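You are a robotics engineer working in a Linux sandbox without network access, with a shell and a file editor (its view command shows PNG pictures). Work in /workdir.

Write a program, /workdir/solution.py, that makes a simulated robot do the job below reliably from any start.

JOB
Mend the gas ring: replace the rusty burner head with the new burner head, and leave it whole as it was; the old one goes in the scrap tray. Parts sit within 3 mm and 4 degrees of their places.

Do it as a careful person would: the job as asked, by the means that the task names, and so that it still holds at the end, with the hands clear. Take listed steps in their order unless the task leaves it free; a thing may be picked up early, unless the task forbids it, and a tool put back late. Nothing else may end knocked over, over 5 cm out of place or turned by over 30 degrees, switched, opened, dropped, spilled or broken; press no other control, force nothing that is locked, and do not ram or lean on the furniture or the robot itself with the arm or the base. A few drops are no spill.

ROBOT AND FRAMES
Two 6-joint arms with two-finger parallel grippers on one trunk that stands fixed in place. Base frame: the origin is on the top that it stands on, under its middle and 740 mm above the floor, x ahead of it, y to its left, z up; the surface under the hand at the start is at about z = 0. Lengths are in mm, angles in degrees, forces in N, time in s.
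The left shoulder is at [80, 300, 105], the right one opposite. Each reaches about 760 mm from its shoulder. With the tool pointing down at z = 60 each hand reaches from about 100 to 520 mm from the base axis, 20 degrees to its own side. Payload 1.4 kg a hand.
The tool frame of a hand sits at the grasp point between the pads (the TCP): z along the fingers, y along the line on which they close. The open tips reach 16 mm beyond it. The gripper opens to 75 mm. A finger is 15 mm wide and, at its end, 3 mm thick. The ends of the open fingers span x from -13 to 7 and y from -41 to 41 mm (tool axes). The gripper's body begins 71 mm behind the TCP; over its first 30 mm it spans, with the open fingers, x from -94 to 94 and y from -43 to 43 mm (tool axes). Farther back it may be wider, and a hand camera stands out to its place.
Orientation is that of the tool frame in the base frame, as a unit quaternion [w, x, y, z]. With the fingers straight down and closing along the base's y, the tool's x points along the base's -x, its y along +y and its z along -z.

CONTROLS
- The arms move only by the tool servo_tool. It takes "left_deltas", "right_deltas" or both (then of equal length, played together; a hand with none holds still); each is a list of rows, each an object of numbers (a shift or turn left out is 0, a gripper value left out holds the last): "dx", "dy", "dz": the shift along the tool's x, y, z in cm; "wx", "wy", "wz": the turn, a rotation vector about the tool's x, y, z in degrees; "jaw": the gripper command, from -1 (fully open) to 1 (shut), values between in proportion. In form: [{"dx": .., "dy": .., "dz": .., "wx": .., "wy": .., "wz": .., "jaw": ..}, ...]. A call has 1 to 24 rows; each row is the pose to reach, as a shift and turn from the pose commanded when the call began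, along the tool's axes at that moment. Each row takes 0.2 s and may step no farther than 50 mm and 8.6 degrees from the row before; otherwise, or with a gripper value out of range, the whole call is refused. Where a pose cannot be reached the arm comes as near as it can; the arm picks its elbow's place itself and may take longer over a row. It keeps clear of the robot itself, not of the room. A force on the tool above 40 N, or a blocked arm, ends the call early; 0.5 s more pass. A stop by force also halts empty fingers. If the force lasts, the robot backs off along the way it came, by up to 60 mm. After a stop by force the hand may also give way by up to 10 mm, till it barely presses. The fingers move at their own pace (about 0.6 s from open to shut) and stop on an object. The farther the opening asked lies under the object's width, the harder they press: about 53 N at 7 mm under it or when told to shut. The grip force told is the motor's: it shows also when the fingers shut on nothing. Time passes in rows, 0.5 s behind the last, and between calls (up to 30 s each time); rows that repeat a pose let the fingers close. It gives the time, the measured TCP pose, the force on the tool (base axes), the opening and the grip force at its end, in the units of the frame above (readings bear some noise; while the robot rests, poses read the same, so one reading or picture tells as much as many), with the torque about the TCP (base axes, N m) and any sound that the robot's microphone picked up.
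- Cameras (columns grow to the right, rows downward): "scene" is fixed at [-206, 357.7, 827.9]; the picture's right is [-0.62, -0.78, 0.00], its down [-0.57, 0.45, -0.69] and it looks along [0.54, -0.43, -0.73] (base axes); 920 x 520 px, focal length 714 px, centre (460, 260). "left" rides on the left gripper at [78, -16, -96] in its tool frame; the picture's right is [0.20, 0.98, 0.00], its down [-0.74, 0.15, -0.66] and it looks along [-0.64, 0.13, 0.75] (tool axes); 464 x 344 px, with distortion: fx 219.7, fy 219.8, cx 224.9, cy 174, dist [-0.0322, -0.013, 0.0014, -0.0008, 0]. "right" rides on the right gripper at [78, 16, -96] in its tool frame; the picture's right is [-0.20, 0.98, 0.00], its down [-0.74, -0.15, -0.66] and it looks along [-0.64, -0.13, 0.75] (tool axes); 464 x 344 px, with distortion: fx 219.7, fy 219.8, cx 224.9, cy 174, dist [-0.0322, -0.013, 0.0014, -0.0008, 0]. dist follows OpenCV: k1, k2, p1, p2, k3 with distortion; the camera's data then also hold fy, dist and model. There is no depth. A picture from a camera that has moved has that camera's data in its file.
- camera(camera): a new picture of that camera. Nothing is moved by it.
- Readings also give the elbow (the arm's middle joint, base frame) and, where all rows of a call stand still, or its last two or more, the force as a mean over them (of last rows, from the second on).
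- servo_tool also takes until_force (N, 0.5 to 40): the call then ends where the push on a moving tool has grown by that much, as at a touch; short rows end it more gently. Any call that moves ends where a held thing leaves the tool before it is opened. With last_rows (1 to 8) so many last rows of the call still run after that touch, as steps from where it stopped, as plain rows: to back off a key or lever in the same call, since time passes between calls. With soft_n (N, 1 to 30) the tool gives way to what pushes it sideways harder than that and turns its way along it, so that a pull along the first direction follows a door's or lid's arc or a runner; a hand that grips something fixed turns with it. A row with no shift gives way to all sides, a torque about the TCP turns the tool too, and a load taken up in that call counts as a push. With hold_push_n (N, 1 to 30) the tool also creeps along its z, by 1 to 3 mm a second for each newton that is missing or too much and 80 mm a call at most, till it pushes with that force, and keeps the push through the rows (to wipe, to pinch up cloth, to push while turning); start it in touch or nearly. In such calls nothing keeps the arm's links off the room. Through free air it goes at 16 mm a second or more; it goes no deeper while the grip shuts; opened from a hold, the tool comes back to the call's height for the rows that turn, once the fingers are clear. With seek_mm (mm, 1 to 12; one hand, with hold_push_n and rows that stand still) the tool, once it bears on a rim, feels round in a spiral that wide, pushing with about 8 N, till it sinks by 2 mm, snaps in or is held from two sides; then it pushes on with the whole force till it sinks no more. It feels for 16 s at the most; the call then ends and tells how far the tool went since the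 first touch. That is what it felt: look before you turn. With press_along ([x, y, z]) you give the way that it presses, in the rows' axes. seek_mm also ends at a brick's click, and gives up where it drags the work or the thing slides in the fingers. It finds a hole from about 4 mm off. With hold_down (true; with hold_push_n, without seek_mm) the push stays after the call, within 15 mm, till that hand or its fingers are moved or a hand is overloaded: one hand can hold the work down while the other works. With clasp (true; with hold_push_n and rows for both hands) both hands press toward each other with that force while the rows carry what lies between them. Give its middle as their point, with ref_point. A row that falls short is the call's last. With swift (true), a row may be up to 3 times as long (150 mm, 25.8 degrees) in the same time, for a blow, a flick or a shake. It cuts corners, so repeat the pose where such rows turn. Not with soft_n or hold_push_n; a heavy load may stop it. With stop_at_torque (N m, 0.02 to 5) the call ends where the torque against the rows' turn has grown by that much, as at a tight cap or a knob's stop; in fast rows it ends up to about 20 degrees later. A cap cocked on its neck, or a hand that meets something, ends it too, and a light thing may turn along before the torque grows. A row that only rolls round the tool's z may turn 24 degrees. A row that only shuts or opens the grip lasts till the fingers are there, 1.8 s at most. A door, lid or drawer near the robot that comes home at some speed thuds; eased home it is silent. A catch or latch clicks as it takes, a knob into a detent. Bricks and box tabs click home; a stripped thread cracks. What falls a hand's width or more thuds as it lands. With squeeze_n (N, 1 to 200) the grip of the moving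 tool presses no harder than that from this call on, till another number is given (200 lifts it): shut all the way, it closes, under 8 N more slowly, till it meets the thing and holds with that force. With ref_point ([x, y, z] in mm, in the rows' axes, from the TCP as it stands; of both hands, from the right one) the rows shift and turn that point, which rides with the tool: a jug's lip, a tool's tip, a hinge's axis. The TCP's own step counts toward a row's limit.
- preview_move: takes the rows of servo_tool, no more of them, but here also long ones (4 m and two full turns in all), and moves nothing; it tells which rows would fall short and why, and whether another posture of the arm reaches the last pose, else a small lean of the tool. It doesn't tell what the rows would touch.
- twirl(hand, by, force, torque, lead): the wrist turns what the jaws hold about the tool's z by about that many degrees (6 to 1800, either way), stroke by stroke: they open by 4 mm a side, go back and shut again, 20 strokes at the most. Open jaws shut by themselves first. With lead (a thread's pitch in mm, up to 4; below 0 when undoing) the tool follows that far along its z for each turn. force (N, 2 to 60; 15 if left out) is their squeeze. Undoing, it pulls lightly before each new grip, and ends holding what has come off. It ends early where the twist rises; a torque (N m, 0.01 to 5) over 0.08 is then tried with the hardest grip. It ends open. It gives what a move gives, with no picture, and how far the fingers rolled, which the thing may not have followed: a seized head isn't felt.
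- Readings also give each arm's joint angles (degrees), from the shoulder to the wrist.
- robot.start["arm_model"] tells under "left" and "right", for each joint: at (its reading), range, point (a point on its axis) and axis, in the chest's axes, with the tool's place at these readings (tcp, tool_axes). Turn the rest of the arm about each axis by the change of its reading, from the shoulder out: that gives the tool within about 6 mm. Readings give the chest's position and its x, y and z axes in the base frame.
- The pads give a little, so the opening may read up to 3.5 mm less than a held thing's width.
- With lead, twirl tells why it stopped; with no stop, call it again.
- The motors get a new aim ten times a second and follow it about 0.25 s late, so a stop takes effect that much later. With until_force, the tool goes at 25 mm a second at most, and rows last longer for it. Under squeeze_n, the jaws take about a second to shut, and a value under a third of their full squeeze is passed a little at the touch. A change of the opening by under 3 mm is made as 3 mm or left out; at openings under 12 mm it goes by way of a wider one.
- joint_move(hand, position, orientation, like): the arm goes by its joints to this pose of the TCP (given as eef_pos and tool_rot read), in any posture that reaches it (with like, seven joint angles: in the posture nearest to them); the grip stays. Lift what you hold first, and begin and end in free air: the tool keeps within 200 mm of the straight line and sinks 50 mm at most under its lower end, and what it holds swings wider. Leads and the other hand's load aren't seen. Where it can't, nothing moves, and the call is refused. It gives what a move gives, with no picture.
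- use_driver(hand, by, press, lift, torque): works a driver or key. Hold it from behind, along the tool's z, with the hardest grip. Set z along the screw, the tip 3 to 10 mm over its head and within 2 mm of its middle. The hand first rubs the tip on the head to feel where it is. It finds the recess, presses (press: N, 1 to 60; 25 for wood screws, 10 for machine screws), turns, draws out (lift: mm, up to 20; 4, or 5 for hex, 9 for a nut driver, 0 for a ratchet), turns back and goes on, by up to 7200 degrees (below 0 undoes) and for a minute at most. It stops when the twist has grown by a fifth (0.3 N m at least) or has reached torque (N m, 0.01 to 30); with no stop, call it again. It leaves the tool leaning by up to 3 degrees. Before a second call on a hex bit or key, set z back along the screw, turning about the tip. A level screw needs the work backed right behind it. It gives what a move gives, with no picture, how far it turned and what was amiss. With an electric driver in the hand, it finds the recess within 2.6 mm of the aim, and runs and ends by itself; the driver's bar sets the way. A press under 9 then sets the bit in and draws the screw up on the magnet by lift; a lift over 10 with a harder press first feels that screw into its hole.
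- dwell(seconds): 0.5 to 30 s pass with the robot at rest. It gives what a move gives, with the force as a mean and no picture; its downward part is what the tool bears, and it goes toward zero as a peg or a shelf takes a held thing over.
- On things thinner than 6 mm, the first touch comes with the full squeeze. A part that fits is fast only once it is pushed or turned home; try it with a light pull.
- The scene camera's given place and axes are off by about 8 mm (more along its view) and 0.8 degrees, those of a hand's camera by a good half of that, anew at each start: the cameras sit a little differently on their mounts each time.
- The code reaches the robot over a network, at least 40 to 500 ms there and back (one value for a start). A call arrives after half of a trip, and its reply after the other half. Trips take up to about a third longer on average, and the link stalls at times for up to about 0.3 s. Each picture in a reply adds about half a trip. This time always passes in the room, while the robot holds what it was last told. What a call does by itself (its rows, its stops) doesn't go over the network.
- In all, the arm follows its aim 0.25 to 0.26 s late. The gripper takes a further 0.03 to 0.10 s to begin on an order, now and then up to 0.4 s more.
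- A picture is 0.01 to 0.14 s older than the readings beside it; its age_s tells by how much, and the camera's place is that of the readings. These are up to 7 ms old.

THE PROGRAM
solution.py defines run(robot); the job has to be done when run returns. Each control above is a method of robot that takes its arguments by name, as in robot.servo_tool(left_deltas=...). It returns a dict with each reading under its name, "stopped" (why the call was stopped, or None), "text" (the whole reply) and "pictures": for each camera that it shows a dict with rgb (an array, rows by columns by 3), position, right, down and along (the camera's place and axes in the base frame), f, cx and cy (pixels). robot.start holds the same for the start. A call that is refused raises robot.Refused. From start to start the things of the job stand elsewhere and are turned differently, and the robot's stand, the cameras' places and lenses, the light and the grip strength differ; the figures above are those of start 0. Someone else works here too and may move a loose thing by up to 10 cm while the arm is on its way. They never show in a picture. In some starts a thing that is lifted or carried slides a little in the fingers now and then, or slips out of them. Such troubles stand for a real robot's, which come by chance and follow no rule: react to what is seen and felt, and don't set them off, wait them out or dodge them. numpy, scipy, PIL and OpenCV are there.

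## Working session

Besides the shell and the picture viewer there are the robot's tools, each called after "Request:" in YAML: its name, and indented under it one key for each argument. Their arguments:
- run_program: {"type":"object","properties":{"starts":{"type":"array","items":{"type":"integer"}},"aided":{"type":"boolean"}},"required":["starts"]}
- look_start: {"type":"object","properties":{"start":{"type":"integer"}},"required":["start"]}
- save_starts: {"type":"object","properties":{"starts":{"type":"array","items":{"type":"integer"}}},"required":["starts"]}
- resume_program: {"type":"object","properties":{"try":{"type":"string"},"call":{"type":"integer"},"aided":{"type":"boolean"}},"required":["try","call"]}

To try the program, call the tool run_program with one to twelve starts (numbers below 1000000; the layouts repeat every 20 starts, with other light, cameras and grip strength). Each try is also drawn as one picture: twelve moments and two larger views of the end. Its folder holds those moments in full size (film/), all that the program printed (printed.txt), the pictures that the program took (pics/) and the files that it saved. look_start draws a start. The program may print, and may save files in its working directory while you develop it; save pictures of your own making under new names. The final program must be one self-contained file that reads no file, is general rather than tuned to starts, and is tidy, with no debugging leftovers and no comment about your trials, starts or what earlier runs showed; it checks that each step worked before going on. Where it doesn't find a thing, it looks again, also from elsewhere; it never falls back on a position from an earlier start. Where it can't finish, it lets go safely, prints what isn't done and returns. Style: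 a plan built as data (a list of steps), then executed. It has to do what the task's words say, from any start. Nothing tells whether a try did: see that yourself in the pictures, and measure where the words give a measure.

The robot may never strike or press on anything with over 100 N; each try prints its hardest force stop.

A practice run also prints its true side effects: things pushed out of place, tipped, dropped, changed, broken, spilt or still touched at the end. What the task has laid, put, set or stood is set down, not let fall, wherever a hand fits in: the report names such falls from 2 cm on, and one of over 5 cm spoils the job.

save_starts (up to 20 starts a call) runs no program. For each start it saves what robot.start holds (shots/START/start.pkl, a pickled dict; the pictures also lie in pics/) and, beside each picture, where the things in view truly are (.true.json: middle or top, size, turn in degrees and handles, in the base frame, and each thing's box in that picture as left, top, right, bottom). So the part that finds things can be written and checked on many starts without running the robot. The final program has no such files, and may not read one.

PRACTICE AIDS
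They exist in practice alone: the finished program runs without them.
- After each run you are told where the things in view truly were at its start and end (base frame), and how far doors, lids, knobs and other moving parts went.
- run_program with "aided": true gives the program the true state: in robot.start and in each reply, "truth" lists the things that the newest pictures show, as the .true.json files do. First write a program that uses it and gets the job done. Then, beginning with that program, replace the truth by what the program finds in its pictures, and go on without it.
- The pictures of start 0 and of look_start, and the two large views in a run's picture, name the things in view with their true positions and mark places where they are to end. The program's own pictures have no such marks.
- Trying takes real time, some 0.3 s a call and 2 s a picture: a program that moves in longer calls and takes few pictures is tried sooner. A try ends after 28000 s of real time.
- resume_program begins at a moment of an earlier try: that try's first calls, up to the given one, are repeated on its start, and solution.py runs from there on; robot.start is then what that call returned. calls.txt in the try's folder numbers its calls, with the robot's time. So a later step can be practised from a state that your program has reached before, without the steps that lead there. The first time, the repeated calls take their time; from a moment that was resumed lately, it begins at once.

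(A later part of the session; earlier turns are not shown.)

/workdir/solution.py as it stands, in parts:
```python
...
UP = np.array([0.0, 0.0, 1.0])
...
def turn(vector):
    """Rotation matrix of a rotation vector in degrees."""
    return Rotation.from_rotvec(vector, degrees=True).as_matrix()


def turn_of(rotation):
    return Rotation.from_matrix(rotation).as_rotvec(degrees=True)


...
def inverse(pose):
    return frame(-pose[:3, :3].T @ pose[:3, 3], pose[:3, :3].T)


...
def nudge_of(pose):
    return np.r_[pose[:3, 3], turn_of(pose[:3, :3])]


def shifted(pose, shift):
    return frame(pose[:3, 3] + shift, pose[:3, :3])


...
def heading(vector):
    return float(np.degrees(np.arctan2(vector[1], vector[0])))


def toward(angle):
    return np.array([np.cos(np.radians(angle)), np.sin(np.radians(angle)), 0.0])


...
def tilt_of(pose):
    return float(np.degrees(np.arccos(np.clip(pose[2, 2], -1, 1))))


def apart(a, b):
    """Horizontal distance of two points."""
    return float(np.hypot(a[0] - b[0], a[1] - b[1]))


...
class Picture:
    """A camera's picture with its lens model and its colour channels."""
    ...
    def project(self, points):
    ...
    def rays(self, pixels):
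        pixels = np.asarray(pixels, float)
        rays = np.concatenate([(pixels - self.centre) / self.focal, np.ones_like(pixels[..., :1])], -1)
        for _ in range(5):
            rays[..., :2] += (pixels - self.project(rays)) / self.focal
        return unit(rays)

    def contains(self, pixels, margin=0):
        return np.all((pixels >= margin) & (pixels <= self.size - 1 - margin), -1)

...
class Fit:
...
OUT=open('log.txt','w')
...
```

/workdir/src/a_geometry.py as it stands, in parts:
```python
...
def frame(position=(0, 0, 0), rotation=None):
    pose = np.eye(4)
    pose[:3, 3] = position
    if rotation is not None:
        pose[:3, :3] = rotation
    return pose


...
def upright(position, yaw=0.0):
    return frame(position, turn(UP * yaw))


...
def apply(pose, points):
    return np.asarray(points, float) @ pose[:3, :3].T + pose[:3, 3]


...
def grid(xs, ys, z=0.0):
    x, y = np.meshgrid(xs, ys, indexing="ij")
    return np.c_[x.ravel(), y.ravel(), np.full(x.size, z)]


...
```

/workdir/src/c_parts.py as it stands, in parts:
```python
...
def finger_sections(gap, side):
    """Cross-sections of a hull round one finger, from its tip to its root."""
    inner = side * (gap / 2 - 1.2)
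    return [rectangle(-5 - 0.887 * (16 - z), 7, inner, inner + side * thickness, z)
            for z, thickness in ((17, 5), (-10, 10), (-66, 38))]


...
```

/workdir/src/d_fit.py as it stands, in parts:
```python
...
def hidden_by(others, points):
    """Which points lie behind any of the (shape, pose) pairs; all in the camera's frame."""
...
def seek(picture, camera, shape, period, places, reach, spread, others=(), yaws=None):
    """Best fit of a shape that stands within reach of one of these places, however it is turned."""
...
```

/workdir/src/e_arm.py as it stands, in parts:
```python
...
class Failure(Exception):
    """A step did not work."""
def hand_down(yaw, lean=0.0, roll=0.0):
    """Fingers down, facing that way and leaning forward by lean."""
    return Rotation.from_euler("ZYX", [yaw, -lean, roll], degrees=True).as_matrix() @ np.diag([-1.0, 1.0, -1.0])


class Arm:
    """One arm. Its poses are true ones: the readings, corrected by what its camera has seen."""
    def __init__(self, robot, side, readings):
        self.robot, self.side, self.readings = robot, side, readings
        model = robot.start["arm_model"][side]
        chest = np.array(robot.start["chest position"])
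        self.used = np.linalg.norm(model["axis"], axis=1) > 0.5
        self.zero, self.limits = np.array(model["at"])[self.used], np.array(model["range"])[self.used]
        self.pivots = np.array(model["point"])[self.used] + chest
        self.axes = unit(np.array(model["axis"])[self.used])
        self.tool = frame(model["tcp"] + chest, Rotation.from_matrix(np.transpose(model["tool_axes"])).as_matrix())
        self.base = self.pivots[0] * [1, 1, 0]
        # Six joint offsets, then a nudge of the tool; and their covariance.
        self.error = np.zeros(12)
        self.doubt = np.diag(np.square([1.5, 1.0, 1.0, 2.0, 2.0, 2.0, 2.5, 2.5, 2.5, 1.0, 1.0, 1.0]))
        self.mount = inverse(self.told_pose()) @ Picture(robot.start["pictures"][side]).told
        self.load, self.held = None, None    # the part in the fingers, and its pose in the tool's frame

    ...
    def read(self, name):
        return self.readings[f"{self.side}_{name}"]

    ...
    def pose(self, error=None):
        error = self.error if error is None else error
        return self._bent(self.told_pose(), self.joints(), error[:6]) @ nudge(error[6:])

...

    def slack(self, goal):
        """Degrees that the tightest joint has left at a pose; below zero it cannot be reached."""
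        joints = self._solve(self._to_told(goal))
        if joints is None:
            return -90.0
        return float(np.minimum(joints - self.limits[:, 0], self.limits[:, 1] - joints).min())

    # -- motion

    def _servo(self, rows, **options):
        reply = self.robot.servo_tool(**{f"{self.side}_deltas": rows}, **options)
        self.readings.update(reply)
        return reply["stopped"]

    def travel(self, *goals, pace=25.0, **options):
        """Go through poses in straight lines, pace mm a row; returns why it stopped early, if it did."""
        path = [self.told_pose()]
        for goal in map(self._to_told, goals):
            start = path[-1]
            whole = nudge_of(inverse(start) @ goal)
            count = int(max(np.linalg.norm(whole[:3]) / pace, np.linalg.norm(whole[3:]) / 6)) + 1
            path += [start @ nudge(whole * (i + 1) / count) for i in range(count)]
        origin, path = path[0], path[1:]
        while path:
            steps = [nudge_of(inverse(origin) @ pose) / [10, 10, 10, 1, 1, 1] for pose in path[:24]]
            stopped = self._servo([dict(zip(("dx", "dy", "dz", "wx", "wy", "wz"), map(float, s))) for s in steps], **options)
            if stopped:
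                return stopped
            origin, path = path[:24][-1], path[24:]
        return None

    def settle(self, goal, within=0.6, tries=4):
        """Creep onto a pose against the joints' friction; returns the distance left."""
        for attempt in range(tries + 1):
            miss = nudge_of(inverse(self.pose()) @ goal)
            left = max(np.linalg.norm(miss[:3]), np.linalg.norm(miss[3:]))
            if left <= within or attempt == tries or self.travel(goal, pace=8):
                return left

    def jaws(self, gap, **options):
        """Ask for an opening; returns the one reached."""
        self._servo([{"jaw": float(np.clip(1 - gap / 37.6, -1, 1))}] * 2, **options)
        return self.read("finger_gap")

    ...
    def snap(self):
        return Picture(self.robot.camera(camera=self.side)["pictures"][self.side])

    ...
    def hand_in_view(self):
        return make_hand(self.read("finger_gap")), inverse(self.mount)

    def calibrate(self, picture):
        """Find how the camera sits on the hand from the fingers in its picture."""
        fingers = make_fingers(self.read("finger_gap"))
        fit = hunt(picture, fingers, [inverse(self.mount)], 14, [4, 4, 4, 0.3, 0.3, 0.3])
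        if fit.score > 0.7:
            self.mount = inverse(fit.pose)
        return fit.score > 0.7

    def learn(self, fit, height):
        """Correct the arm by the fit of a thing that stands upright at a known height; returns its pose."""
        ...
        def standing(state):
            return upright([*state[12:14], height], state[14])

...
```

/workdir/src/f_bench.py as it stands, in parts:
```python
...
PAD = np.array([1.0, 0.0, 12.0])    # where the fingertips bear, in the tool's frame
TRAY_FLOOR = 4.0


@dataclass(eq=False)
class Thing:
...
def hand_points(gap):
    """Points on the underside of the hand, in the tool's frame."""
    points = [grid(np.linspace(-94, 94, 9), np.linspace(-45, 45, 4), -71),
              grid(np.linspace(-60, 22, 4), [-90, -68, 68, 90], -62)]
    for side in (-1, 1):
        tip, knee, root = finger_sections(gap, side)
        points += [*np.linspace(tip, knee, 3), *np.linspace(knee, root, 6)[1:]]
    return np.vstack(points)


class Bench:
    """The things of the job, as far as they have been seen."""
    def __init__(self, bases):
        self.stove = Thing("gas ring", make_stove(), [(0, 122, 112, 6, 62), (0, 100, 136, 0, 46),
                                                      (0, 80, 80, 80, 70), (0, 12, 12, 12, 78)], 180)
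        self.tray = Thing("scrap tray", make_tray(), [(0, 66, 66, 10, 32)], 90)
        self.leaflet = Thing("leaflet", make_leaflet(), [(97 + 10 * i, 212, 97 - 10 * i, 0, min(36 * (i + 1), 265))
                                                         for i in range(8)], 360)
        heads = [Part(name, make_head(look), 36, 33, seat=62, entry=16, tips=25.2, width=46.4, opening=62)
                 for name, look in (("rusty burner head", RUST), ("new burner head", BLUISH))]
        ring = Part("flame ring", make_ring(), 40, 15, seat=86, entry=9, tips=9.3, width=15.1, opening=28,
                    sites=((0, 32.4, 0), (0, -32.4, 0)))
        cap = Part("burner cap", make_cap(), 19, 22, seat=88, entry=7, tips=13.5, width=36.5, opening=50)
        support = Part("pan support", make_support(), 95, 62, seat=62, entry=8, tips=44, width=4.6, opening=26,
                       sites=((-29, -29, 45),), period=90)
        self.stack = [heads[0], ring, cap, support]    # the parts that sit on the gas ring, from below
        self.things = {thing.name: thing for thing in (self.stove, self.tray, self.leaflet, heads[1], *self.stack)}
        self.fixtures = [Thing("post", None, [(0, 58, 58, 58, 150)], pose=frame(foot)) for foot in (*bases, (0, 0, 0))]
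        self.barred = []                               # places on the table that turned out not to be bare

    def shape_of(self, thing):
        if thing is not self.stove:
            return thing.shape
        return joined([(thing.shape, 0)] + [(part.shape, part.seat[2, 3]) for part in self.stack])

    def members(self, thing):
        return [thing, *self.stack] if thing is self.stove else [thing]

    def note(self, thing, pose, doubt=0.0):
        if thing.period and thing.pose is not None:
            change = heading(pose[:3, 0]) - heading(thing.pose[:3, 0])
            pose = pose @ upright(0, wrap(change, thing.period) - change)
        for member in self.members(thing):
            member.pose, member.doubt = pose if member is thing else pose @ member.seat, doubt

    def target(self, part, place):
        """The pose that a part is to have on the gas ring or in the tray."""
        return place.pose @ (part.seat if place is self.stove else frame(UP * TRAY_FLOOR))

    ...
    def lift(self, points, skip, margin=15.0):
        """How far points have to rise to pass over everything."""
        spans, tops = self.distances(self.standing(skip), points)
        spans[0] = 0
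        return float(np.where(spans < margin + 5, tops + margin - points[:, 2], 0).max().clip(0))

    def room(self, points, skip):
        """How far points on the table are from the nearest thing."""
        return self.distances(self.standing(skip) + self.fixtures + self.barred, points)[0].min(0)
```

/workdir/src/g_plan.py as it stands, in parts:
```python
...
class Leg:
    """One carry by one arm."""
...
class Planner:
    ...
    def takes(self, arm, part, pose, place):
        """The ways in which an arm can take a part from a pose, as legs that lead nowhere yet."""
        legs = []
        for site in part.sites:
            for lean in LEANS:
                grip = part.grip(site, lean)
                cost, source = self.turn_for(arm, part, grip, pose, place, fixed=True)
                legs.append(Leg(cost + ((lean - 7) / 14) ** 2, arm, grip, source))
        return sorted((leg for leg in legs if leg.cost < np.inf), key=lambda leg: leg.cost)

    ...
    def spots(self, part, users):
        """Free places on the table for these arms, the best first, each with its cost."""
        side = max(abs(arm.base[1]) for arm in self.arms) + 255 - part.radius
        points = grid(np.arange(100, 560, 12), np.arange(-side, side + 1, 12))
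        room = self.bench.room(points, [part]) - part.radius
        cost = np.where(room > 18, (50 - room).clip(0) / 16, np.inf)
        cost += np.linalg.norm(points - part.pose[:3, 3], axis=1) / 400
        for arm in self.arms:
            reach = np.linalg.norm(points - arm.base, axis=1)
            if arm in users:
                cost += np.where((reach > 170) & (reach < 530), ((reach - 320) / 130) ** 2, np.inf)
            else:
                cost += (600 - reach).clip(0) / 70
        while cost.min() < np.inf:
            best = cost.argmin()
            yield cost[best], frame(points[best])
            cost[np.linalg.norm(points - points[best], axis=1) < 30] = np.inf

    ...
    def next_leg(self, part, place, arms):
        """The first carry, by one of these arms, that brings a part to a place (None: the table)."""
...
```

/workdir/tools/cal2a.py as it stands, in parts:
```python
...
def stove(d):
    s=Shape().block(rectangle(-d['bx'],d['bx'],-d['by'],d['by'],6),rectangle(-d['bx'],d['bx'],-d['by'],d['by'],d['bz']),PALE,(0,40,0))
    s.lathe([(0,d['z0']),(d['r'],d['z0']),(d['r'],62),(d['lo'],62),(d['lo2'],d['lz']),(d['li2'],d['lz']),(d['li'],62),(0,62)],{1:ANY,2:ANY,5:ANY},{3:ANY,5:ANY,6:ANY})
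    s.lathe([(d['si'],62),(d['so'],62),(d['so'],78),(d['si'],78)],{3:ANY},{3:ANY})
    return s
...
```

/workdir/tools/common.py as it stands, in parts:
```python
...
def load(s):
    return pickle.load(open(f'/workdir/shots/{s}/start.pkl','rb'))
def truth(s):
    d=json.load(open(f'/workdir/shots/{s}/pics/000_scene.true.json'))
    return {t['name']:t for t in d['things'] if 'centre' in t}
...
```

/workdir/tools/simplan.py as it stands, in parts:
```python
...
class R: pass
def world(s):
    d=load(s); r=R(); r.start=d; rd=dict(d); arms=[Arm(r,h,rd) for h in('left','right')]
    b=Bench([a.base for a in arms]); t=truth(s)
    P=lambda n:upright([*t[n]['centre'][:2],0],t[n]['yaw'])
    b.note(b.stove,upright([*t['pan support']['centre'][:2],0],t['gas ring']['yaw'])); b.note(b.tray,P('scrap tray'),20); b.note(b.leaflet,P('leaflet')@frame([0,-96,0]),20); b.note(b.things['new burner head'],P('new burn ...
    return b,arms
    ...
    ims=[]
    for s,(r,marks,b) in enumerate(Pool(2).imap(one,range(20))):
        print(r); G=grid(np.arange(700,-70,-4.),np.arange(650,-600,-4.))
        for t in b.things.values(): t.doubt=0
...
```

View /tmp/a.png

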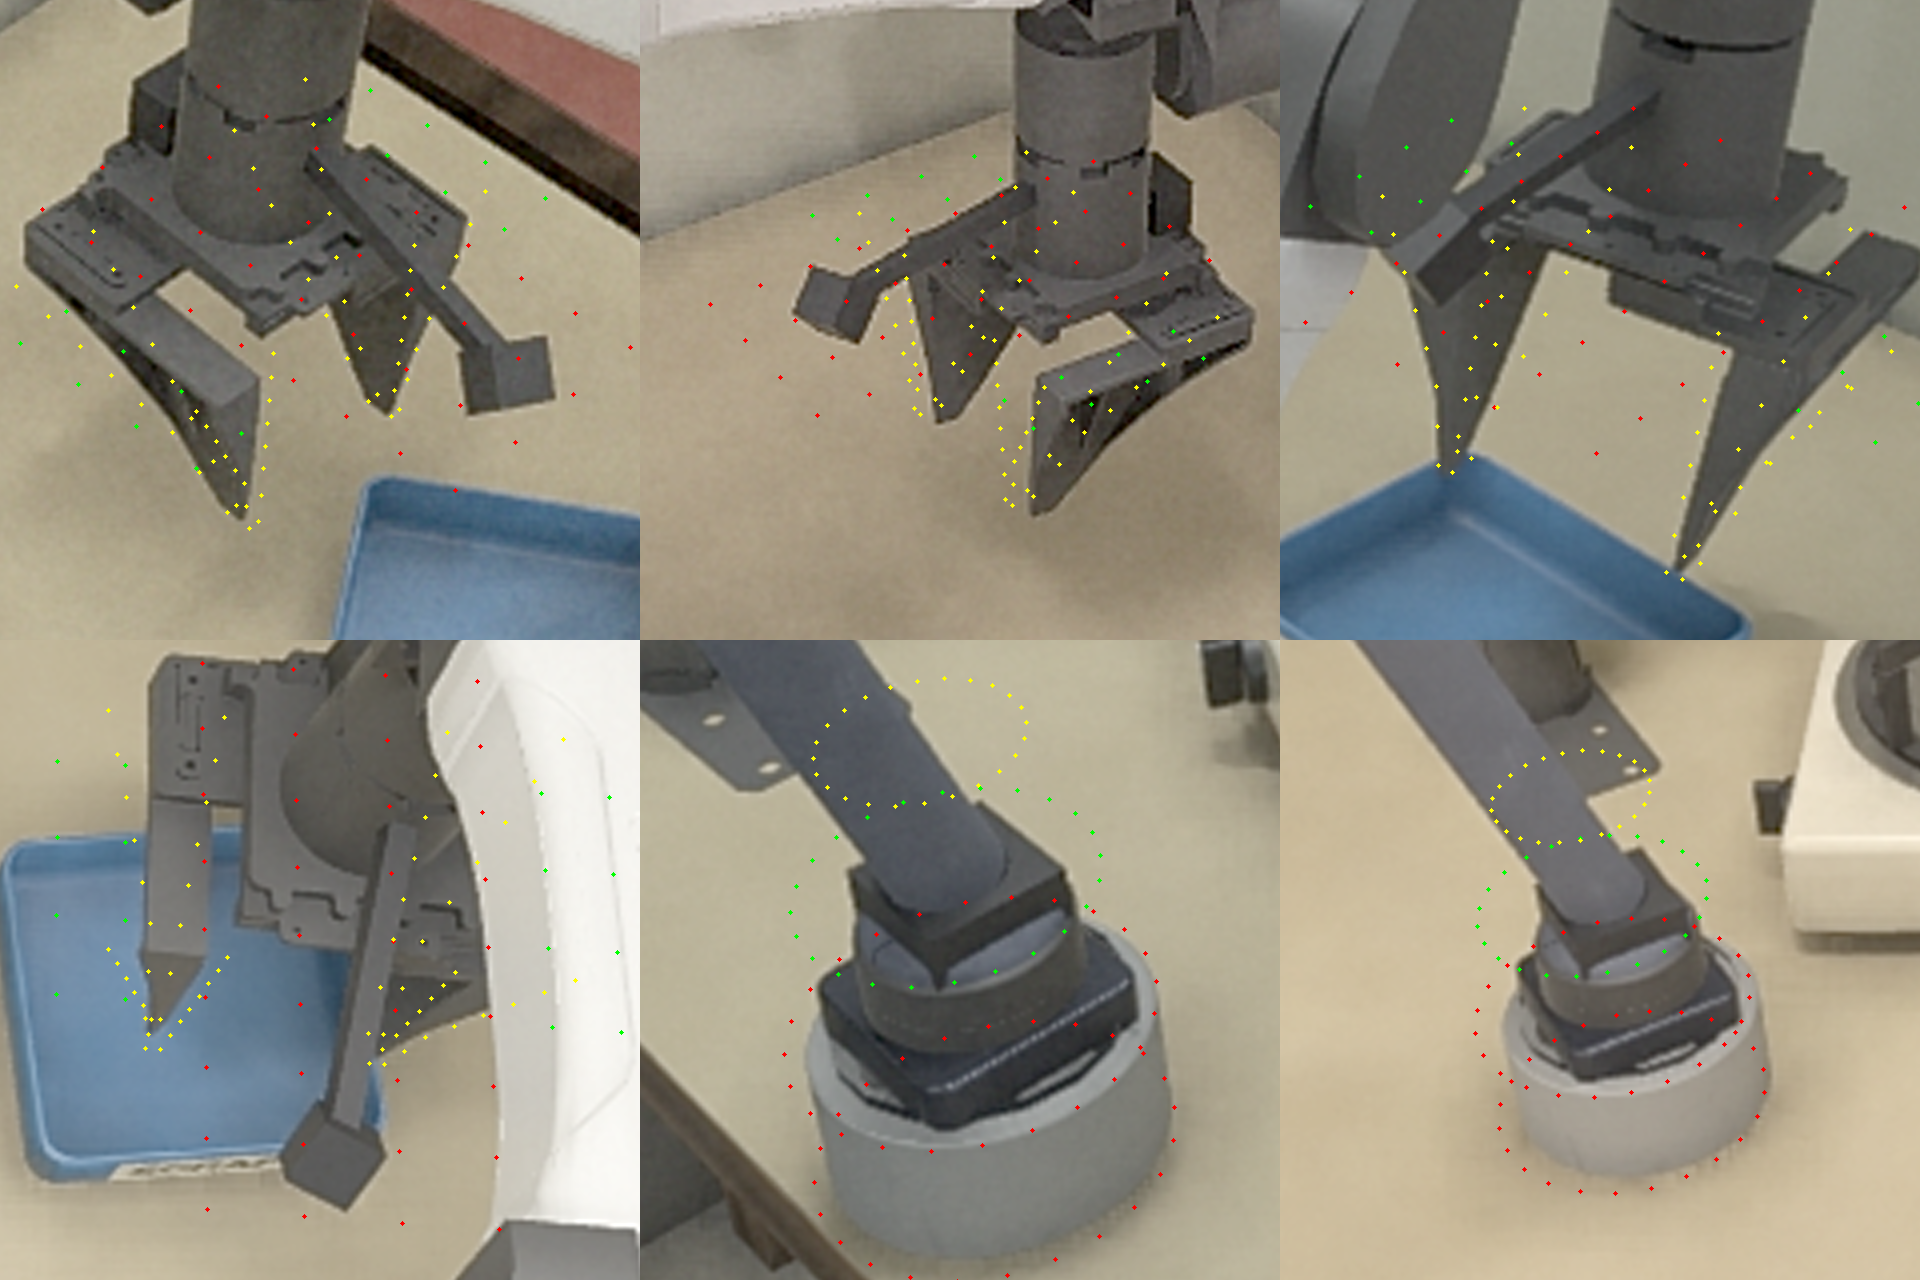

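```bash
cd /workdir && python - <<'E'
s=open('src/c_parts.py').read()
s=s.replace("((17, 5), (-10, 10), (-66, 38))","((17, 5), (-10, 10), (-66, 30))")
open('src/c_parts.py','w').write(s)
s=open('src/f_bench.py').read()
s=s.replace('''    points = [grid(np.linspace(-94, 94, 9), np.linspace(-45, 45, 4), -71),
              grid(np.linspace(-60, 22, 4), [-90, -68, 68, 90], -62)]
''','''    points = [grid(np.linspace(-94, 10, 6), np.linspace(-62, 62, 6), -69), grid([64, 96], [-30, 0, 30], -80)]
''')
s=s.replace('''        self.fixtures = [Thing("post", None, [(0, 58, 58, 58, 150)], pose=frame(foot)) for foot in (*bases, (0, 0, 0))]
''','''        self.fixtures = [Thing("arm's foot", None, [(0, 58, 58, 58, 300)], pose=frame(base)) for base in bases]
        self.fixtures += [Thing("mast", None, [(0, r, r, r, top) for r, top in ((50, 50), (42, 78), (30, 130))], pose=frame()),
                          Thing("sides", None, [(y, 1e3, 100, 0, 1e3) for y in (-SIDE - 100, SIDE + 100)], pose=frame())]
''')
s=s.replace("TRAY_FLOOR = 4.0\n","TRAY_FLOOR = 4.0\nSIDE = 565.0                        # hands and parts stay this near to the robot's middle plane\n")
open('src/f_bench.py','w').write(s)
s=open('src/g_plan.py').read()
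s=s.replace('''        side = max(abs(arm.base[1]) for arm in self.arms) + 255 - part.radius
        points = grid(np.arange(100, 560, 12), np.arange(-side, side + 1, 12))
''','''        points = grid(np.arange(100, 560, 12), np.arange(-SIDE, SIDE, 12))
''')
s=s.replace('''        cost += np.linalg.norm(points - part.pose[:3, 3], axis=1) / 400
''','''        cost += np.linalg.norm(points - part.pose[:3, 3], axis=1) / 400 + (np.abs(points[:, 1]) + 110 - SIDE).clip(0) / 30
''')
open('src/g_plan.py','w').write(s)
s=open('tools/simplan.py').read()
s=s.replace("def world(s):\n    d=load(s);","def world(s):\n    d=load(s%20);").replace("t=truth(s)\n","""t=truth(s%20)
    if s>=20:
        g=np.random.default_rng(s)
        while True:
            t={n:dict(truth(int(g.integers(20)))[n]) for n in ('pan support','gas ring','scrap tray','leaflet','new burner head')}
            for n in t: t[n]['centre']=np.array(t[n]['centre'])+g.normal(0,15,3); t[n]['yaw']+=g.normal(0,2)
            c=Bench([a.base for a in arms]); Q=lambda n,m=None:upright([*t[n]['centre'][:2],0],t[m or n]['yaw'])
            c.note(c.leaflet,Q('leaflet')@frame([0,-96,0]))
            if c.room(apply(Q('pan support','gas ring'),grid([-120,0,120],[-110,0,110])),[]).min()<20: continue
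            c.note(c.stove,Q('pan support','gas ring'))
            if c.room(apply(Q('scrap tray'),grid([-65,0,65],[-65,0,65])),[]).min()<25: continue
            c.note(c.tray,Q('scrap tray'))
            if c.room(Q('new burner head')[None,:3,3],[]).min()>62: break
""")
s=s.replace("for s,(r,marks,b) in enumerate(Pool(2).imap(one,range(20))):\n        print(r);","lo,hi=map(int,sys.argv[1:3])\n    for s,(r,marks,b) in enumerate(Pool(2).imap(one,range(lo,hi)),lo):\n        if s>=20 and 'FAIL' not in r: continue\n        print(r);")
open('tools/simplan.py','w').write(s)
E
cd tools; export OMP_NUM_THREADS=1 OPENBLAS_NUM_THREADS=1; python simplan.py 0 140 | cut -c1-210
```

```text
 0 |pan L8 1.6 -13/0 (340,431) |bur L8 1.3 0/0 (484,347) |fla L8 2.6 0/20 (148,455) |rus L8 1.5 0/0 (292,-37) |rus R8 0.3 20/0 |new L8 0.0 0/0 |fla L8 0.6 20/0 |bur L8 0.0 0/0 |pan L8 0.6 0/-13 6s
 1 |pan L8 1.6 26/-0 (364,371) |bur R16 2.5 0/0 (340,-421) |fla L16 2.7 0/0 (196,455) |rus R16 0.5 0/-0 |new R16 0.5 0/0 |fla L16 0.9 0/0 |bur R16 1.3 0/0 |pan L8 0.8 -0/26 4s
 2 |pan L8 1.3 -23/0 (364,383) |bur L16 2.7 0/-40 (208,455) |fla R24 3.1 0/0 (484,-241) |rus R24 1.5 0/0 |new R24 1.5 -0/0 |fla R24 1.5 0/0 |bur L16 1.1 -40/0 |pan L8 1.0 0/-23 6s
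 3 |pan L8 1.3 -29/0 (376,323) |bur L8 1.9 0/-20 (244,455) |fla R16 1.8 0/0 (424,-373) |rus R16 0.4 0/0 |new R16 0.4 0/0 |fla R16 0.4 0/0 |bur L8 0.6 -20/0 |pan L8 1.0 0/-29 5s
 4 |pan L8 2.7 -13/0 (268,443) |bur L8 1.0 0/0 (436,431) |fla L8 3.7 0/0 (376,-1) |rus L8 0.7 0/0 (160,-1) |rus R8 0.0 0/0 |new L16 0.7 20/0 |fla L8 0.0 0/0 |bur L8 0.0 0/0 |pan L8 0.7 0/-13 8s
 5 |pan L8 1.3 -28/-0 (388,347) |bur L16 2.5 0/-20 (256,455) |fla R16 2.8 20/0 (256,-445) |rus R16 0.5 -0/0 |new R16 0.5 0/-0 |fla R16 1.1 0/20 |bur L16 1.3 -20/0 |pan L8 1.0 -0/-28 6s
 6 |pan L8 0.9 -14/0 (364,395) |bur R24 2.8 0/0 (352,-373) |fla L16 2.5 0/20 (184,455) |rus R24 1.5 0/0 |new L8 0.0 0/0 |fla L16 0.7 20/0 |bur R24 1.5 0/0 |pan L8 0.6 0/-14 5s
 7 |pan L8 1.8 -42/0 (376,395) |bur L16 2.5 0/-40 (220,455) |fla R24 2.8 0/0 (352,-409) |rus R24 1.5 0/0 |new L16 0.4 0/0 |fla R24 1.5 0/0 |bur L16 1.1 -40/0 |pan L8 1.5 0/-42 6s
 8 |pan L16 2.4 -35/0 (352,395) |bur L16 1.1 0/0 (376,215) |fla R8 1.1 0/0 (328,-241) |rus R16 0.4 0/0 |new R8 1.2 60/0 |fla R8 0.3 0/0 |bur L16 0.4 0/0 |pan L16 1.4 0/-35 4s
 9 |pan L8 1.0 -16/0 (364,347) |bur L16 2.5 0/-20 (232,455) |fla R16 2.5 0/0 (232,-457) |rus R16 0.4 0/0 |new R16 0.7 20/0 |fla R16 0.6 0/0 |bur L16 1.1 -20/0 |pan L8 0.7 0/-16 5s
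10 |pan L8 1.2 -10/0 (376,371) |bur L16 2.9 0/-60 (232,455) |fla R24 3.1 -0/0 (424,-133) |rus R24 1.5 -0/0 |new L8 0.1 0/0 |fla R24 1.5 0/-0 |bur L16 1.4 -60/0 |pan L8 0.9 0/-10 5s
11 |pan L8 2.0 -35/0 (364,383) |bur L8 2.5 0/40 (208,455) |fla L8 2.7 0/20 (532,311) |rus R16 0.8 -0/0 |new L8 0.0 0/0 |fla L8 0.3 20/0 |bur L8 0.9 40/0 |pan L8 1.2 0/-35 5s
12 |pan L16 3.6 -50/0 (400,443) |bur L16 1.9 0/-20 (232,455) |fla L16 3.3 0/20 (124,467) |rus L8 0.6 0/0 (196,11) |rus R8 0.0 0/-0 |new L8 0.0 0/0 |fla L16 0.9 20/0 |bur L16 0.7 -20/0 |pan L16 1.7 0/-50 7s
13 |pan L8 0.9 6/0 (352,395) |bur R24 2.5 -0/0 (328,-241) |fla R24 2.7 -0/0 (364,-361) |rus R24 1.5 -0/0 |new L16 0.4 0/0 |fla R24 1.5 0/-0 |bur R24 1.5 0/-0 |pan L8 0.5 0/6 6s
14 |pan L8 1.2 18/-0 (328,395) |bur L8 2.1 0/0 (484,443) |fla R16 2.7 20/0 (304,-445) |rus R16 0.7 0/0 |new R16 2.7 60/0 |fla R16 1.2 0/20 |bur L8 0.1 0/0 |pan L8 0.4 -0/18 5s
15 |pan L8 7.6 74/0 (304,-1) |bur L8 1.1 0/-20 (400,455) |fla L8 2.4 0/0 (232,467) |rus L8 3.3 0/0 (184,-133) |rus R8 0.3 0/-20 |new L0 1.2 20/0 |fla L8 1.0 0/0 |bur L8 0.3 -20/0 |pan L8 3.0 0/74 6s
16 |pan L8 1.7 37/0 (340,407) |bur L8 1.5 0/0 (412,263) |fla R16 2.4 20/0 (340,-397) |rus R16 0.6 0/0 |new R16 0.6 0/0 |fla R16 1.1 0/20 |bur L8 0.7 0/0 |pan L8 0.9 0/37 5s
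17 |pan L8 1.4 -29/0 (352,383) |bur L8 2.4 0/40 (196,455) |fla R24 2.9 0/-0 (352,-433) |rus R24 1.5 0/0 |new L8 0.0 0/0 |fla R24 1.5 0/0 |bur L8 0.7 40/0 |pan L8 1.1 0/-29 5s
18 |pan L8 0.9 -7/0 (352,263) |bur R16 1.5 0/0 (340,-397) |fla L8 1.1 0/0 (328,455) |rus R8 0.1 0/0 |new R8 0.1 -0/0 |fla L8 0.0 0/0 |bur R16 0.4 0/0 |pan L8 0.5 0/-7 4s
19 |pan L8 1.5 -23/0 (400,419) |bur L16 2.0 0/-20 (232,455) |fla L16 3.5 0/20 (124,467) |rus R24 2.1 0/-0 |new L8 0.0 0/0 |fla L16 1.0 20/0 |bur L16 0.7 -20/0 |pan L8 0.9 0/-23 5s
```

View /tmp/a.png

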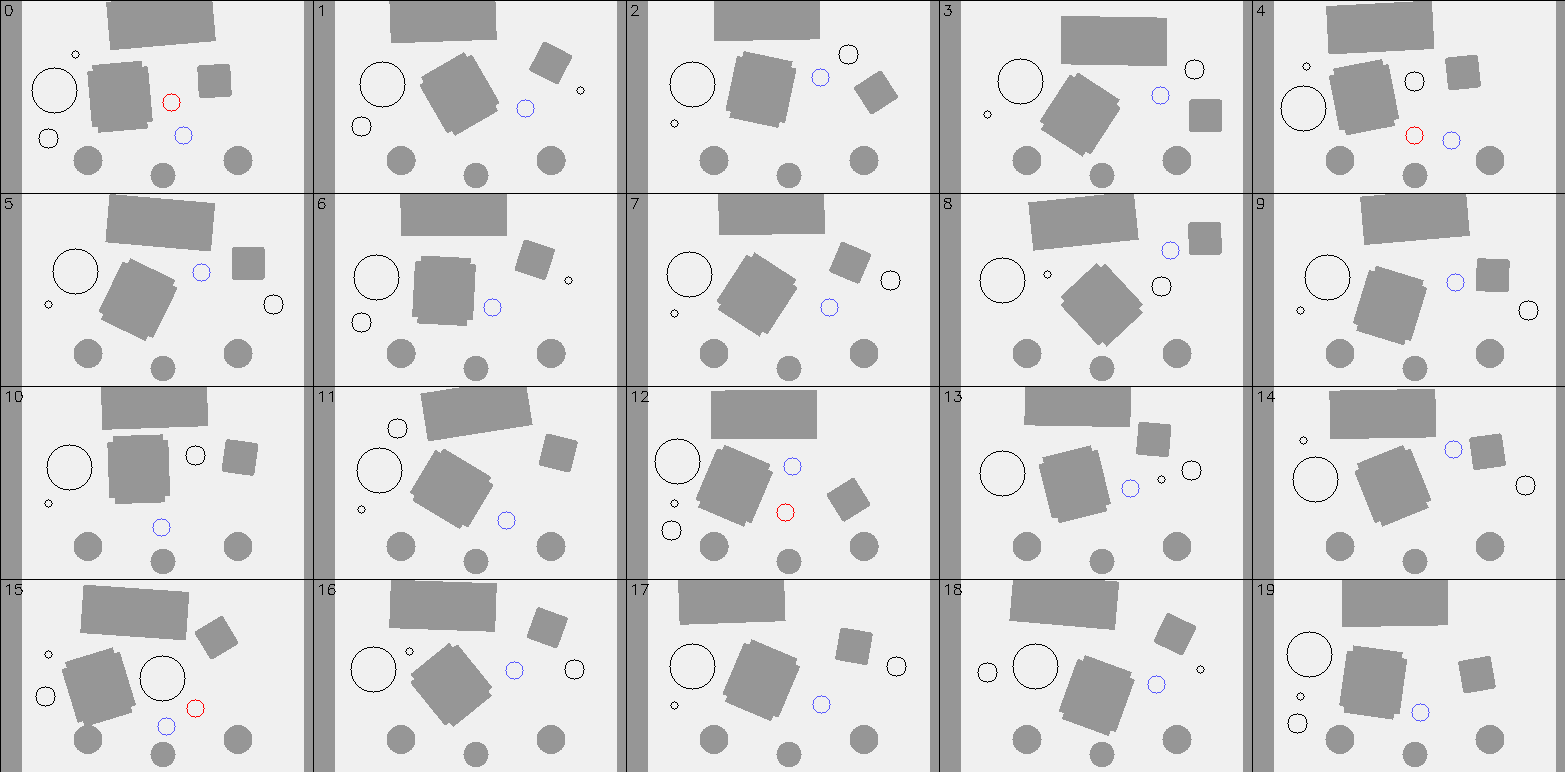

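```bash
cd /workdir && sed -i 's|part.pose\[:3, 3\], axis=1) / 400|part.pose[:3, 3], axis=1) / 250|; s|((lean - 7) / 14) \*\* 2|((lean - 7) / 11) ** 2|' src/g_plan.py && cat > src/h_job.py <<'E'


# ---------------------------------------------------------------- doing the job

FOUND = 0.5    # score of a fit from which a thing counts as seen


class Job:
    def __init__(self, robot):
        self.robot, self.readings = robot, dict(robot.start)
        self.arms = [Arm(robot, side, self.readings) for side in ("left", "right")]
        self.bench = Bench([arm.base for arm in self.arms])
        self.planner = Planner(self.bench, self.arms)

    # -- getting about

    def bulk(self, arm):
        """Points round the hand and its load, in the tool's frame."""
        points = hand_points(arm.read("finger_gap"))
        return np.vstack([points, apply(arm.held, arm.load.hull)]) if arm.load else points

    def go(self, arm, goal):
        """Take the hand over everything to a pose, or to as near above it as is safe."""
        start, bulk = arm.pose(), self.bulk(arm)
        first, last = (turn(-UP * arm.bearing(pose[:3, 3])) @ pose[:3, :3] for pose in (start, goal))
        swing = turn_of(first.T @ last)
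        inner = min(240, apart(start[:3, 3], arm.base), apart(goal[:3, 3], arm.base))
        path = []
        for share in np.linspace(0, 1, int(max(apart(start[:3, 3], goal[:3, 3]) / 18, np.linalg.norm(swing) / 5)) + 2):
            point = start[:3, 3] + share * (goal[:3, 3] - start[:3, 3])
            bearing = arm.bearing(point)
            point += toward(bearing) * max(0, inner - apart(point, arm.base))
            path.append(frame([*point[:2], 0], turn(UP * bearing) @ first @ turn(swing * share)))
        heights = np.array([self.bench.lift(apply(pose, bulk), [arm.load]) for pose in path])
        heights = np.maximum(heights, np.maximum(np.r_[heights[1:], 0], np.r_[0, heights[:-1]]))
        heights[0], heights[-1] = max(heights[0], min(start[2, 3], heights.max())), max(heights[-1], goal[2, 3])
        heights = np.minimum(np.maximum.accumulate(heights), np.maximum.accumulate(heights[::-1])[::-1])
        steps = np.arange(len(path))
        heights = (heights - 14 * np.abs(steps[:, None] - steps)).max(1)
        path = [arm.within_reach(shifted(pose, UP * height)) for pose, height in zip(path, heights)]
        for _ in range(3):
            if arm.pose()[2, 3] < path[0][2, 3] - 5:
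                arm.move(path[0], pace=12)
        arm.move(*path[1:])

    def rest(self, arm, angle=20, reach=250):
        """Take a hand up and out of the way."""
        bearing = angle * np.sign(arm.base[1])
        goal = frame(arm.base + reach * toward(bearing) + 185 * UP, hand_down(bearing, 16))
        if apart(arm.pose()[:3, 3], goal[:3, 3]) > 30:
            self.go(arm, goal)

    # -- seeing

    def survey(self, things):
        """Find things anywhere on the table, with the arms in one posture after another."""
        scores = dict.fromkeys(things, 0.3)
        for posture in (None, (20, 250), (-25, 260), (-50, 230), (0, 330)):
            for arm in self.arms if posture else ():
                self.rest(arm, *posture)
            for arm in (None, *self.arms) if posture else (None,):
                picture = arm.snap() if arm else Picture(self.robot.camera(camera="scene")["pictures"]["scene"])
                for thing in things:
                    if scores[thing] < FOUND:
                        scores[thing] = self.find_anywhere(thing, picture, arm, scores[thing])
                if min(scores.values()) >= FOUND:
                    return
        for thing in things:
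            if scores[thing] <= 0.3:
                raise Failure(f"the {thing.name} was not found")

    def find_anywhere(self, thing, picture, arm, to_beat):
        camera, others = (arm.camera(), [arm.hand_in_view()]) if arm else (picture.told, [])
        shape, board = self.bench.shape_of(thing), thing is self.bench.leaflet
        places = grid(np.arange(400, 701, 120) if board else np.arange(110, 601, 120), np.arange(-480, 481, 120))
        fit = seek(picture, camera, shape, thing.period, places, 60, [10, 10, 4, 1.5, 1.5, 6 if thing.period else 0.01],
                   others, np.arange(-114, -65, 6) if board else None)
        if fit.score <= to_beat or fit.count < 0.4 * len(shape.edges) * (0.25 if thing.period != 180 else 0.5):
            return to_beat
        pose = camera @ fit.pose
        self.bench.note(thing, upright([*pose[:2, 3], 0], heading(pose[:3, 0])), 45)
        return fit.score

    def in_the_way(self, arm, skip):
        """What may hide things from a hand's camera, as (shape, pose) in its frame."""
        eye = inverse(arm.camera())
        others = [(thing.shape, eye @ thing.pose) for thing in self.bench.standing([arm.load, *skip])
                  if apart(thing.pose[:3, 3], arm.pose()[:3, 3]) < 260]
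        if arm.load:
            others.append((arm.load.shape, inverse(arm.mount) @ arm.held))
        return others + [arm.hand_in_view()]

    def recognise(self, arm, picture, thing):
        """Look for a standing thing round its last place, and correct the arm by it."""
        shape, others = self.bench.shape_of(thing), self.in_the_way(arm, self.bench.members(thing))
        spread, height = [10, 10, 6, 2.5, 2.5, 5 if thing.period else 0.01], thing.pose[2, 3]
        fit = hunt(picture, shape, [inverse(arm.camera()) @ thing.pose], 16, spread, others)
        if thing.doubt or fit.score < FOUND:
            span = np.arange(-100, 101, 50)
            fit = seek(picture, arm.camera(), shape, thing.period, thing.pose[:3, 3] + grid(span, span), 26, spread, others)
        if fit.score < FOUND or fit.count < 45:
            return False
        self.bench.note(thing, arm.learn(fit, height))
        return True

    def measure_load(self, arm, picture):
        """See how the part sits in the fingers now."""
        part = arm.load
        if abs(arm.read("finger_gap") - part.width) > 5:
            raise Failure(f"the {part.name} has left the fingers")
        spread = [3, 3, 2, 3, 3, 2 if part.period else 0.01]
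        fit = hunt(picture, part.shape, [inverse(arm.mount) @ arm.held], 9, spread, [arm.hand_in_view()])
        if fit.score > 0.4:
            arm.held = arm.mount @ fit.pose

    def look_at(self, arm, thing):
        """Find a thing from where the hand is, else from farther off, else anywhere; returns how far it was off."""
        before, doubt, start = thing.pose, thing.doubt, arm.pose()
        ahead, aside = toward(arm.bearing(start[:3, 3])), toward(arm.bearing(start[:3, 3]) + 90)
        for shift in (None, 50 * UP - 30 * ahead, 70 * UP - 90 * ahead + 60 * aside, 70 * UP - 90 * ahead - 60 * aside):
            if shift is not None:
                self.go(arm, shifted(start, shift))
            picture = arm.snap()
            if arm.load:
                self.measure_load(arm, picture)
            if self.recognise(arm, picture, thing):
                shift = thing.pose[:3, 3] - before[:3, 3]
                if doubt > 30 and thing is self.bench.stove:
                    self.bench.shift_doubtful(shift)
                return float(np.linalg.norm(shift))
        self.survey([thing])
        raise Failure(f"the {thing.name} was not where it had been")

    def is_bare(self, arm, picture, target, radius):
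        """Whether the table shows no edges round a place."""
        span = np.arange(-radius, radius + 1, 2.0)
        points = grid(span, span)
        points = apply(inverse(arm.camera()), points[np.linalg.norm(points, axis=1) < radius] + target[:3, 3])
        pixels = np.round(picture.project(points)).astype(int)
        covered = np.zeros(picture.size[::-1], np.uint8)
        corners = grid(*(np.arange(0, n, 3) for n in picture.size))[:, :2].astype(int)
        hidden = corners[hidden_by(self.in_the_way(arm, []), 400 * picture.rays(corners))]
        covered[hidden[:, 1], hidden[:, 0]] = 1
        covered = cv2.dilate(covered, np.ones((19, 19), np.uint8))
        column, row = pixels[picture.contains(pixels)].T
        slopes = np.linalg.norm(picture.slopes(2)[row, column], axis=2).max(1)[covered[row, column] == 0]
        return np.sum(slopes > 0.07) < 12

    # -- handling

    def pick(self, part, place):
        """Take a part on its way to a place; returns the leg that is begun."""
        leg = self.planner.next_leg(part, place, self.arms)
        arm, seen_as = leg.arm, self.bench.stove if part in self.bench.stack else part
        for other in self.arms:
            if other is not arm:
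                self.rest(other)
        arm.jaws(max(part.opening, 50))
        self.go(arm, shifted(leg.source @ leg.grip, UP * 40))
        self.look_at(arm, seen_as)
        leg = self.planner.next_leg(part, place, [arm])
        grip = inverse(part.pose) @ leg.source @ leg.grip
        arm.jaws(part.opening)
        for _ in range(4):
            hover = shifted(part.pose @ grip, UP * (part.height - part.tips + 8))
            if apart(hover[:3, 3], arm.pose()[:3, 3]) > 12:
                self.go(arm, hover)
            arm.settle(hover, 1.5)
            if self.look_at(arm, seen_as) < 4:
                break
        else:
            raise Failure(f"the {part.name} is not seen to stay in one place")
        goal = part.pose @ grip
        arm.move(goal, pace=4)
        if arm.settle(goal, 1.0, 3) > 3:
            raise Failure(f"the fingers did not get down to the {part.name}")
        if abs(arm.jaws(0) - part.width) > 3:
            raise Failure(f"the fingers did not shut on the {part.name}")
        turned = part.pose @ grip @ inverse(leg.grip)
        if part in self.bench.stack:
            self.bench.stack.remove(part)
            part.seat = inverse(self.bench.stove.pose) @ turned
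        arm.load, arm.held = part, inverse(leg.grip)
        arm.move(shifted(arm.pose(), UP * (part.entry + 10)), pace=6)
        self.measure_load(arm, arm.snap())
        return leg

    def aim(self, arm, leg):
        """Bring the part just above its target; returns the pose at which it will stand there."""
        part, place = arm.load, leg.place
        rise = UP * (part.entry + 8 if place is self.bench.stove else 14)
        self.go(arm, shifted(leg.target @ inverse(arm.held), UP * 35))
        if place is None:
            picture = arm.snap()
            self.measure_load(arm, picture)
            if not self.is_bare(arm, picture, leg.target, part.radius + 10):
                self.bench.bar(leg.target, part.radius)
                raise Failure(f"the place for the {part.name} is not bare")
            arm.settle(shifted(leg.target @ inverse(arm.held), rise), 2)
            return leg.target
        turned = inverse(self.bench.target(part, place)) @ leg.target
        for _ in range(6):
            self.look_at(arm, place)
            target = self.bench.target(part, place) @ turned
            hover = shifted(target @ inverse(arm.held), rise)
            miss = nudge_of(inverse(shifted(target, rise)) @ arm.pose() @ arm.held)
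            if np.abs(miss / [1.2, 1.2, 4, 2.5, 2.5, 1.5 if part.period else 10]).max() < 1:
                return target
            if np.hypot(*miss[:2]) > 12:
                self.go(arm, hover)
            arm.settle(hover)
        raise Failure(f"the {part.name} could not be lined up")

    def lower(self, arm, target):
        """Ease the part down till it stands; returns how far above its target that is."""
        arm.move(shifted(target @ inverse(arm.held), -UP), pace=4)
        for _ in range(4):
            before = arm.pose()
            arm.move(shifted(before, -2 * UP), pace=4)
            if before[2, 3] - arm.pose()[2, 3] < 0.7:
                break
        return (arm.pose() @ arm.held)[2, 3] - target[2, 3]

    def put(self, leg):
        arm, part = leg.arm, leg.arm.load
        target = self.aim(arm, leg)
        if self.lower(arm, target) > 3.5:
            arm.move(shifted(arm.pose(), UP * (part.entry + 8)), pace=6)
            raise Failure(f"the {part.name} did not go down to its place")
        arm.jaws(part.opening)
        arm.load = None
        self.bench.note(part, target)
        arm.move(shifted(arm.pose(), UP * (part.height - part.tips + 20)), pace=8)

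    def check(self, arm, part, place):
        """See that a part stands where it was put."""
        arm.jaws(70)
        picture = arm.snap()
        expected = part.pose
        if place:
            if not self.recognise(arm, picture, place):
                raise Failure(f"the {place.name} is not seen")
            expected = self.bench.target(part, place)
        spread = [4, 4, 2, 3, 3, 4 if part.period else 0.01]
        others = self.in_the_way(arm, [part, place])
        fit = hunt(picture, part.shape, [inverse(arm.camera()) @ expected], 8, spread, others)
        miss = nudge_of(inverse(expected) @ arm.camera() @ fit.pose)
        self.report(part, fit, miss)
        if place is self.bench.stove:
            self.bench.stack.append(part)

    def report(self, part, fit, miss):
        pass

    def bring(self, name, destination):
        part, place = self.bench.things[name], self.bench.things.get(destination)
        while True:
            leg = self.pick(part, place)
            self.put(leg)
            self.check(leg.arm, part, leg.place)
            if leg.place is place:
                return


PLAN = [
    ("pan support", "table"),
    ("burner cap", "table"),
    ("flame ring", "table"),
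    ("rusty burner head", "scrap tray"),
    ("new burner head", "gas ring"),
    ("flame ring", "gas ring"),
    ("burner cap", "gas ring"),
    ("pan support", "gas ring"),
]


def run(robot):
    job = Job(robot)
    for arm in job.arms:
        arm.calibrate(Picture(robot.start["pictures"][arm.side]))
    job.survey([thing for thing in job.bench.things.values() if thing not in job.bench.stack])
    for step in PLAN:
        job.bring(*step)
    for arm in job.arms:
        job.rest(arm)
E
python - <<'E'
s=open('/workdir/src/e_arm.py').read()
s=s.replace('''    # -- motion
''','''    def within_reach(self, goal):
        """A pose, leant forward as far as is needed to reach it."""
        aside = toward(self.bearing(goal[:3, 3]) - 90)
        for lean in range(0, 31, 5):
            leant = frame(goal[:3, 3], turn(aside * lean) @ goal[:3, :3])
            if self.slack(leant) > 1:
                return leant
        return goal

    # -- motion
''')
s=s.replace('''    def travel(self, *goals, pace=25.0, **options):
        """Go through poses in straight lines, pace mm a row; returns why it stopped early, if it did."""''','''    def move(self, *goals, pace=26.0):
        """Go through poses in straight lines, pace mm a row."""''')
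s=s.replace('''            stopped = self._servo([dict(zip(("dx", "dy", "dz", "wx", "wy", "wz"), map(float, s))) for s in steps], **options)
            if stopped:
                return stopped
            origin, path = path[:24][-1], path[24:]
        return None
''','''            stopped = self._servo([dict(zip(("dx", "dy", "dz", "wx", "wy", "wz"), map(float, s))) for s in steps])
            if stopped:
                raise Failure(f"the {self.side} arm was stopped: {stopped}")
            origin, path = path[:24][-1], path[24:]
''')
s=s.replace('''            if left <= within or attempt == tries or self.travel(goal, pace=8):
                return left
''','''            if left <= within or attempt == tries:
                return left
            self.move(goal, pace=8)
''')
s=s.replace("def _servo(self, rows, **options):","def _servo(self, rows):").replace('''rows}, **options)''','''rows})''').replace("def jaws(self, gap, **options):","def jaws(self, gap):").replace("}] * 2, **options)","}] * 2)")
open('/workdir/src/e_arm.py','w').write(s)
s=open('/workdir/src/f_bench.py').read()
s=s.replace('''    def target(self, part, place):''','''    def shift_doubtful(self, shift):
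        """Take the offset of the scene camera out of what only that camera has seen."""
        for thing in self.standing():
            if thing.doubt:
                self.note(thing, shifted(thing.pose, shift), 20)

    def bar(self, pose, radius):
        self.barred.append(Thing("unknown", None, [(0, radius, radius, radius, 0)], pose=pose))

    def target(self, part, place):''')
open('/workdir/src/f_bench.py','w').write(s)
E
cat > exp/dbg.py <<'E'


import pickle, traceback, time as _time
np.set_printoptions(precision=1,suppress=True,linewidth=220)
LOG=[]; OUT=open('log.txt','w'); REC=[None]
def say(*a): print(f'[{REC[0].n} t{REC[0].clock:.0f}]',*a,file=OUT,flush=True)
class Rec:
    def __init__(s,r): s.r=r; s.start=r.start; s.Refused=r.Refused; s.truth=r.start.get('truth'); s.n=0; s.clock=0; LOG.append(('start',dict(r.start)))
    def __getattr__(s,k):
        def f(**kw):
            rep=getattr(s.r,k)(**kw); s.n+=1; s.truth=rep.get('truth',s.truth); s.clock=rep.get('clock',s.clock)
            extra=[x for x in rep if 'reach' in x or 'sound' in x or 'heard' in x]
            if rep.get('stopped') or extra: say('  !!',k,rep.get('stopped'),{x:rep[x] for x in extra})
            LOG.append((k,rep)); return rep
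        return f
def _truth(name):
    t=[t for t in (REC[0].truth or []) if t['name']==name and 'centre' in t]
    return f"truth {t[0]['centre']} yaw {t[0]['yaw']} tilt {t[0]['tilt']} z {t[0]['foot_top_z']}" if t else ''
def _fmt(x):
    if isinstance(x,(Thing,)): return x.name
    if isinstance(x,Arm): return x.side
    if isinstance(x,Picture): return ''
    if isinstance(x,Leg): return f'Leg({x.cost:.1f} {x.arm.side} lean {180-tilt_of(x.grip):.0f} -> {x.place.name if x.place else x.target[:2,3]})'
    if isinstance(x,Fit): return f'Fit({x.score:.2f} n{x.count})'
    if isinstance(x,np.ndarray) and x.shape==(4,4): return f'{x[:3,3]} yaw{heading(x[:3,0]):.1f} tilt{tilt_of(x):.1f}'
    if isinstance(x,(float,np.floating)): return f'{x:.2f}'
    if isinstance(x,list): return ','.join(map(_fmt,x))
    return str(x)
def _wrap(cls,name,after=None):
    if not hasattr(cls,name): return
    fn=getattr(cls,name)
    def g(self,*a,**k):
        try: r=fn(self,*a,**k)
        except Failure as e:
            if not getattr(e,'said',0): e.said=1; say('FAILURE in',name,e)
            raise
        say(name,*map(_fmt,a),'=>',_fmt(r),after(self,*a) if after else ''); return r
    setattr(cls,name,g)
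LAST=[None]; _hunt=hunt
def hunt(picture,shape,poses,reach,spread,others=(),keep=3):
    f=_hunt(picture,shape,poses,reach,spread,others,keep); LAST[0]=f
    if REC[0]: FITS.append((len(LOG)-1,shape if len(FITS)<0 else None,f.pose,f.score,f.count))
    return f
FITS=[]
def _st(a): return f"at {a.pose()[:3,3]} F{a.read('force')} gap {a.read('finger_gap')}"
_wrap(Job,'find_anywhere',lambda s,t,*a:_fmt(t.pose) if t.pose is not None else '')
_wrap(Job,'recognise',lambda s,a,p,t:f'{_fmt(LAST[0])} {_fmt(t.pose)} resid {nudge_of(inverse(t.pose)@a.camera()@LAST[0].pose)} {_truth(t.name if t is not s.bench.stove else "gas ring")}')
_wrap(Job,'measure_load',lambda s,a,p:f'{_fmt(LAST[0])} {_fmt(a.pose()@a.held)} held {nudge_of(a.held)[:3]} gap {a.read("finger_gap")} {_truth(a.load.name)}')
_wrap(Job,'lower',lambda s,a,t:_st(a)); _wrap(Job,'go',lambda s,a,g:_st(a)); _wrap(Job,'is_bare'); _wrap(Job,'pick'); _wrap(Job,'put'); _wrap(Job,'bring')
_wrap(Job,'report',lambda s,p,*a:_truth(p.name)); _wrap(Planner,'next_leg'); _wrap(Arm,'calibrate',lambda s,p:_fmt(LAST[0])); _wrap(Arm,'jaws',lambda s,g:_st(s)); _wrap(Arm,'settle')
for _n in ('check','recover','find_fallen','let_go','inspect','seated','turn_over'): _wrap(Job,_n)
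_run=run
def run(robot):
    REC[0]=Rec(robot)
    try: _run(REC[0])
    except Exception:
        say(traceback.format_exc()); print(traceback.format_exc()[-400:])
    finally: pickle.dump(LOG,open('log.pkl','wb')); pickle.dump(FITS,open('fits.pkl','wb'))
E
cat > tools/mk.sh <<'E'
#!/bin/bash
# mk.sh [extra files]: build solution.py
cd /workdir; cat src/[a-z]_*.py "$@" > solution.py; python -m py_compile solution.py
E
tools/mk.sh exp/dbg.py && wc -l solution.py
```

```text
1214 solution.py
```

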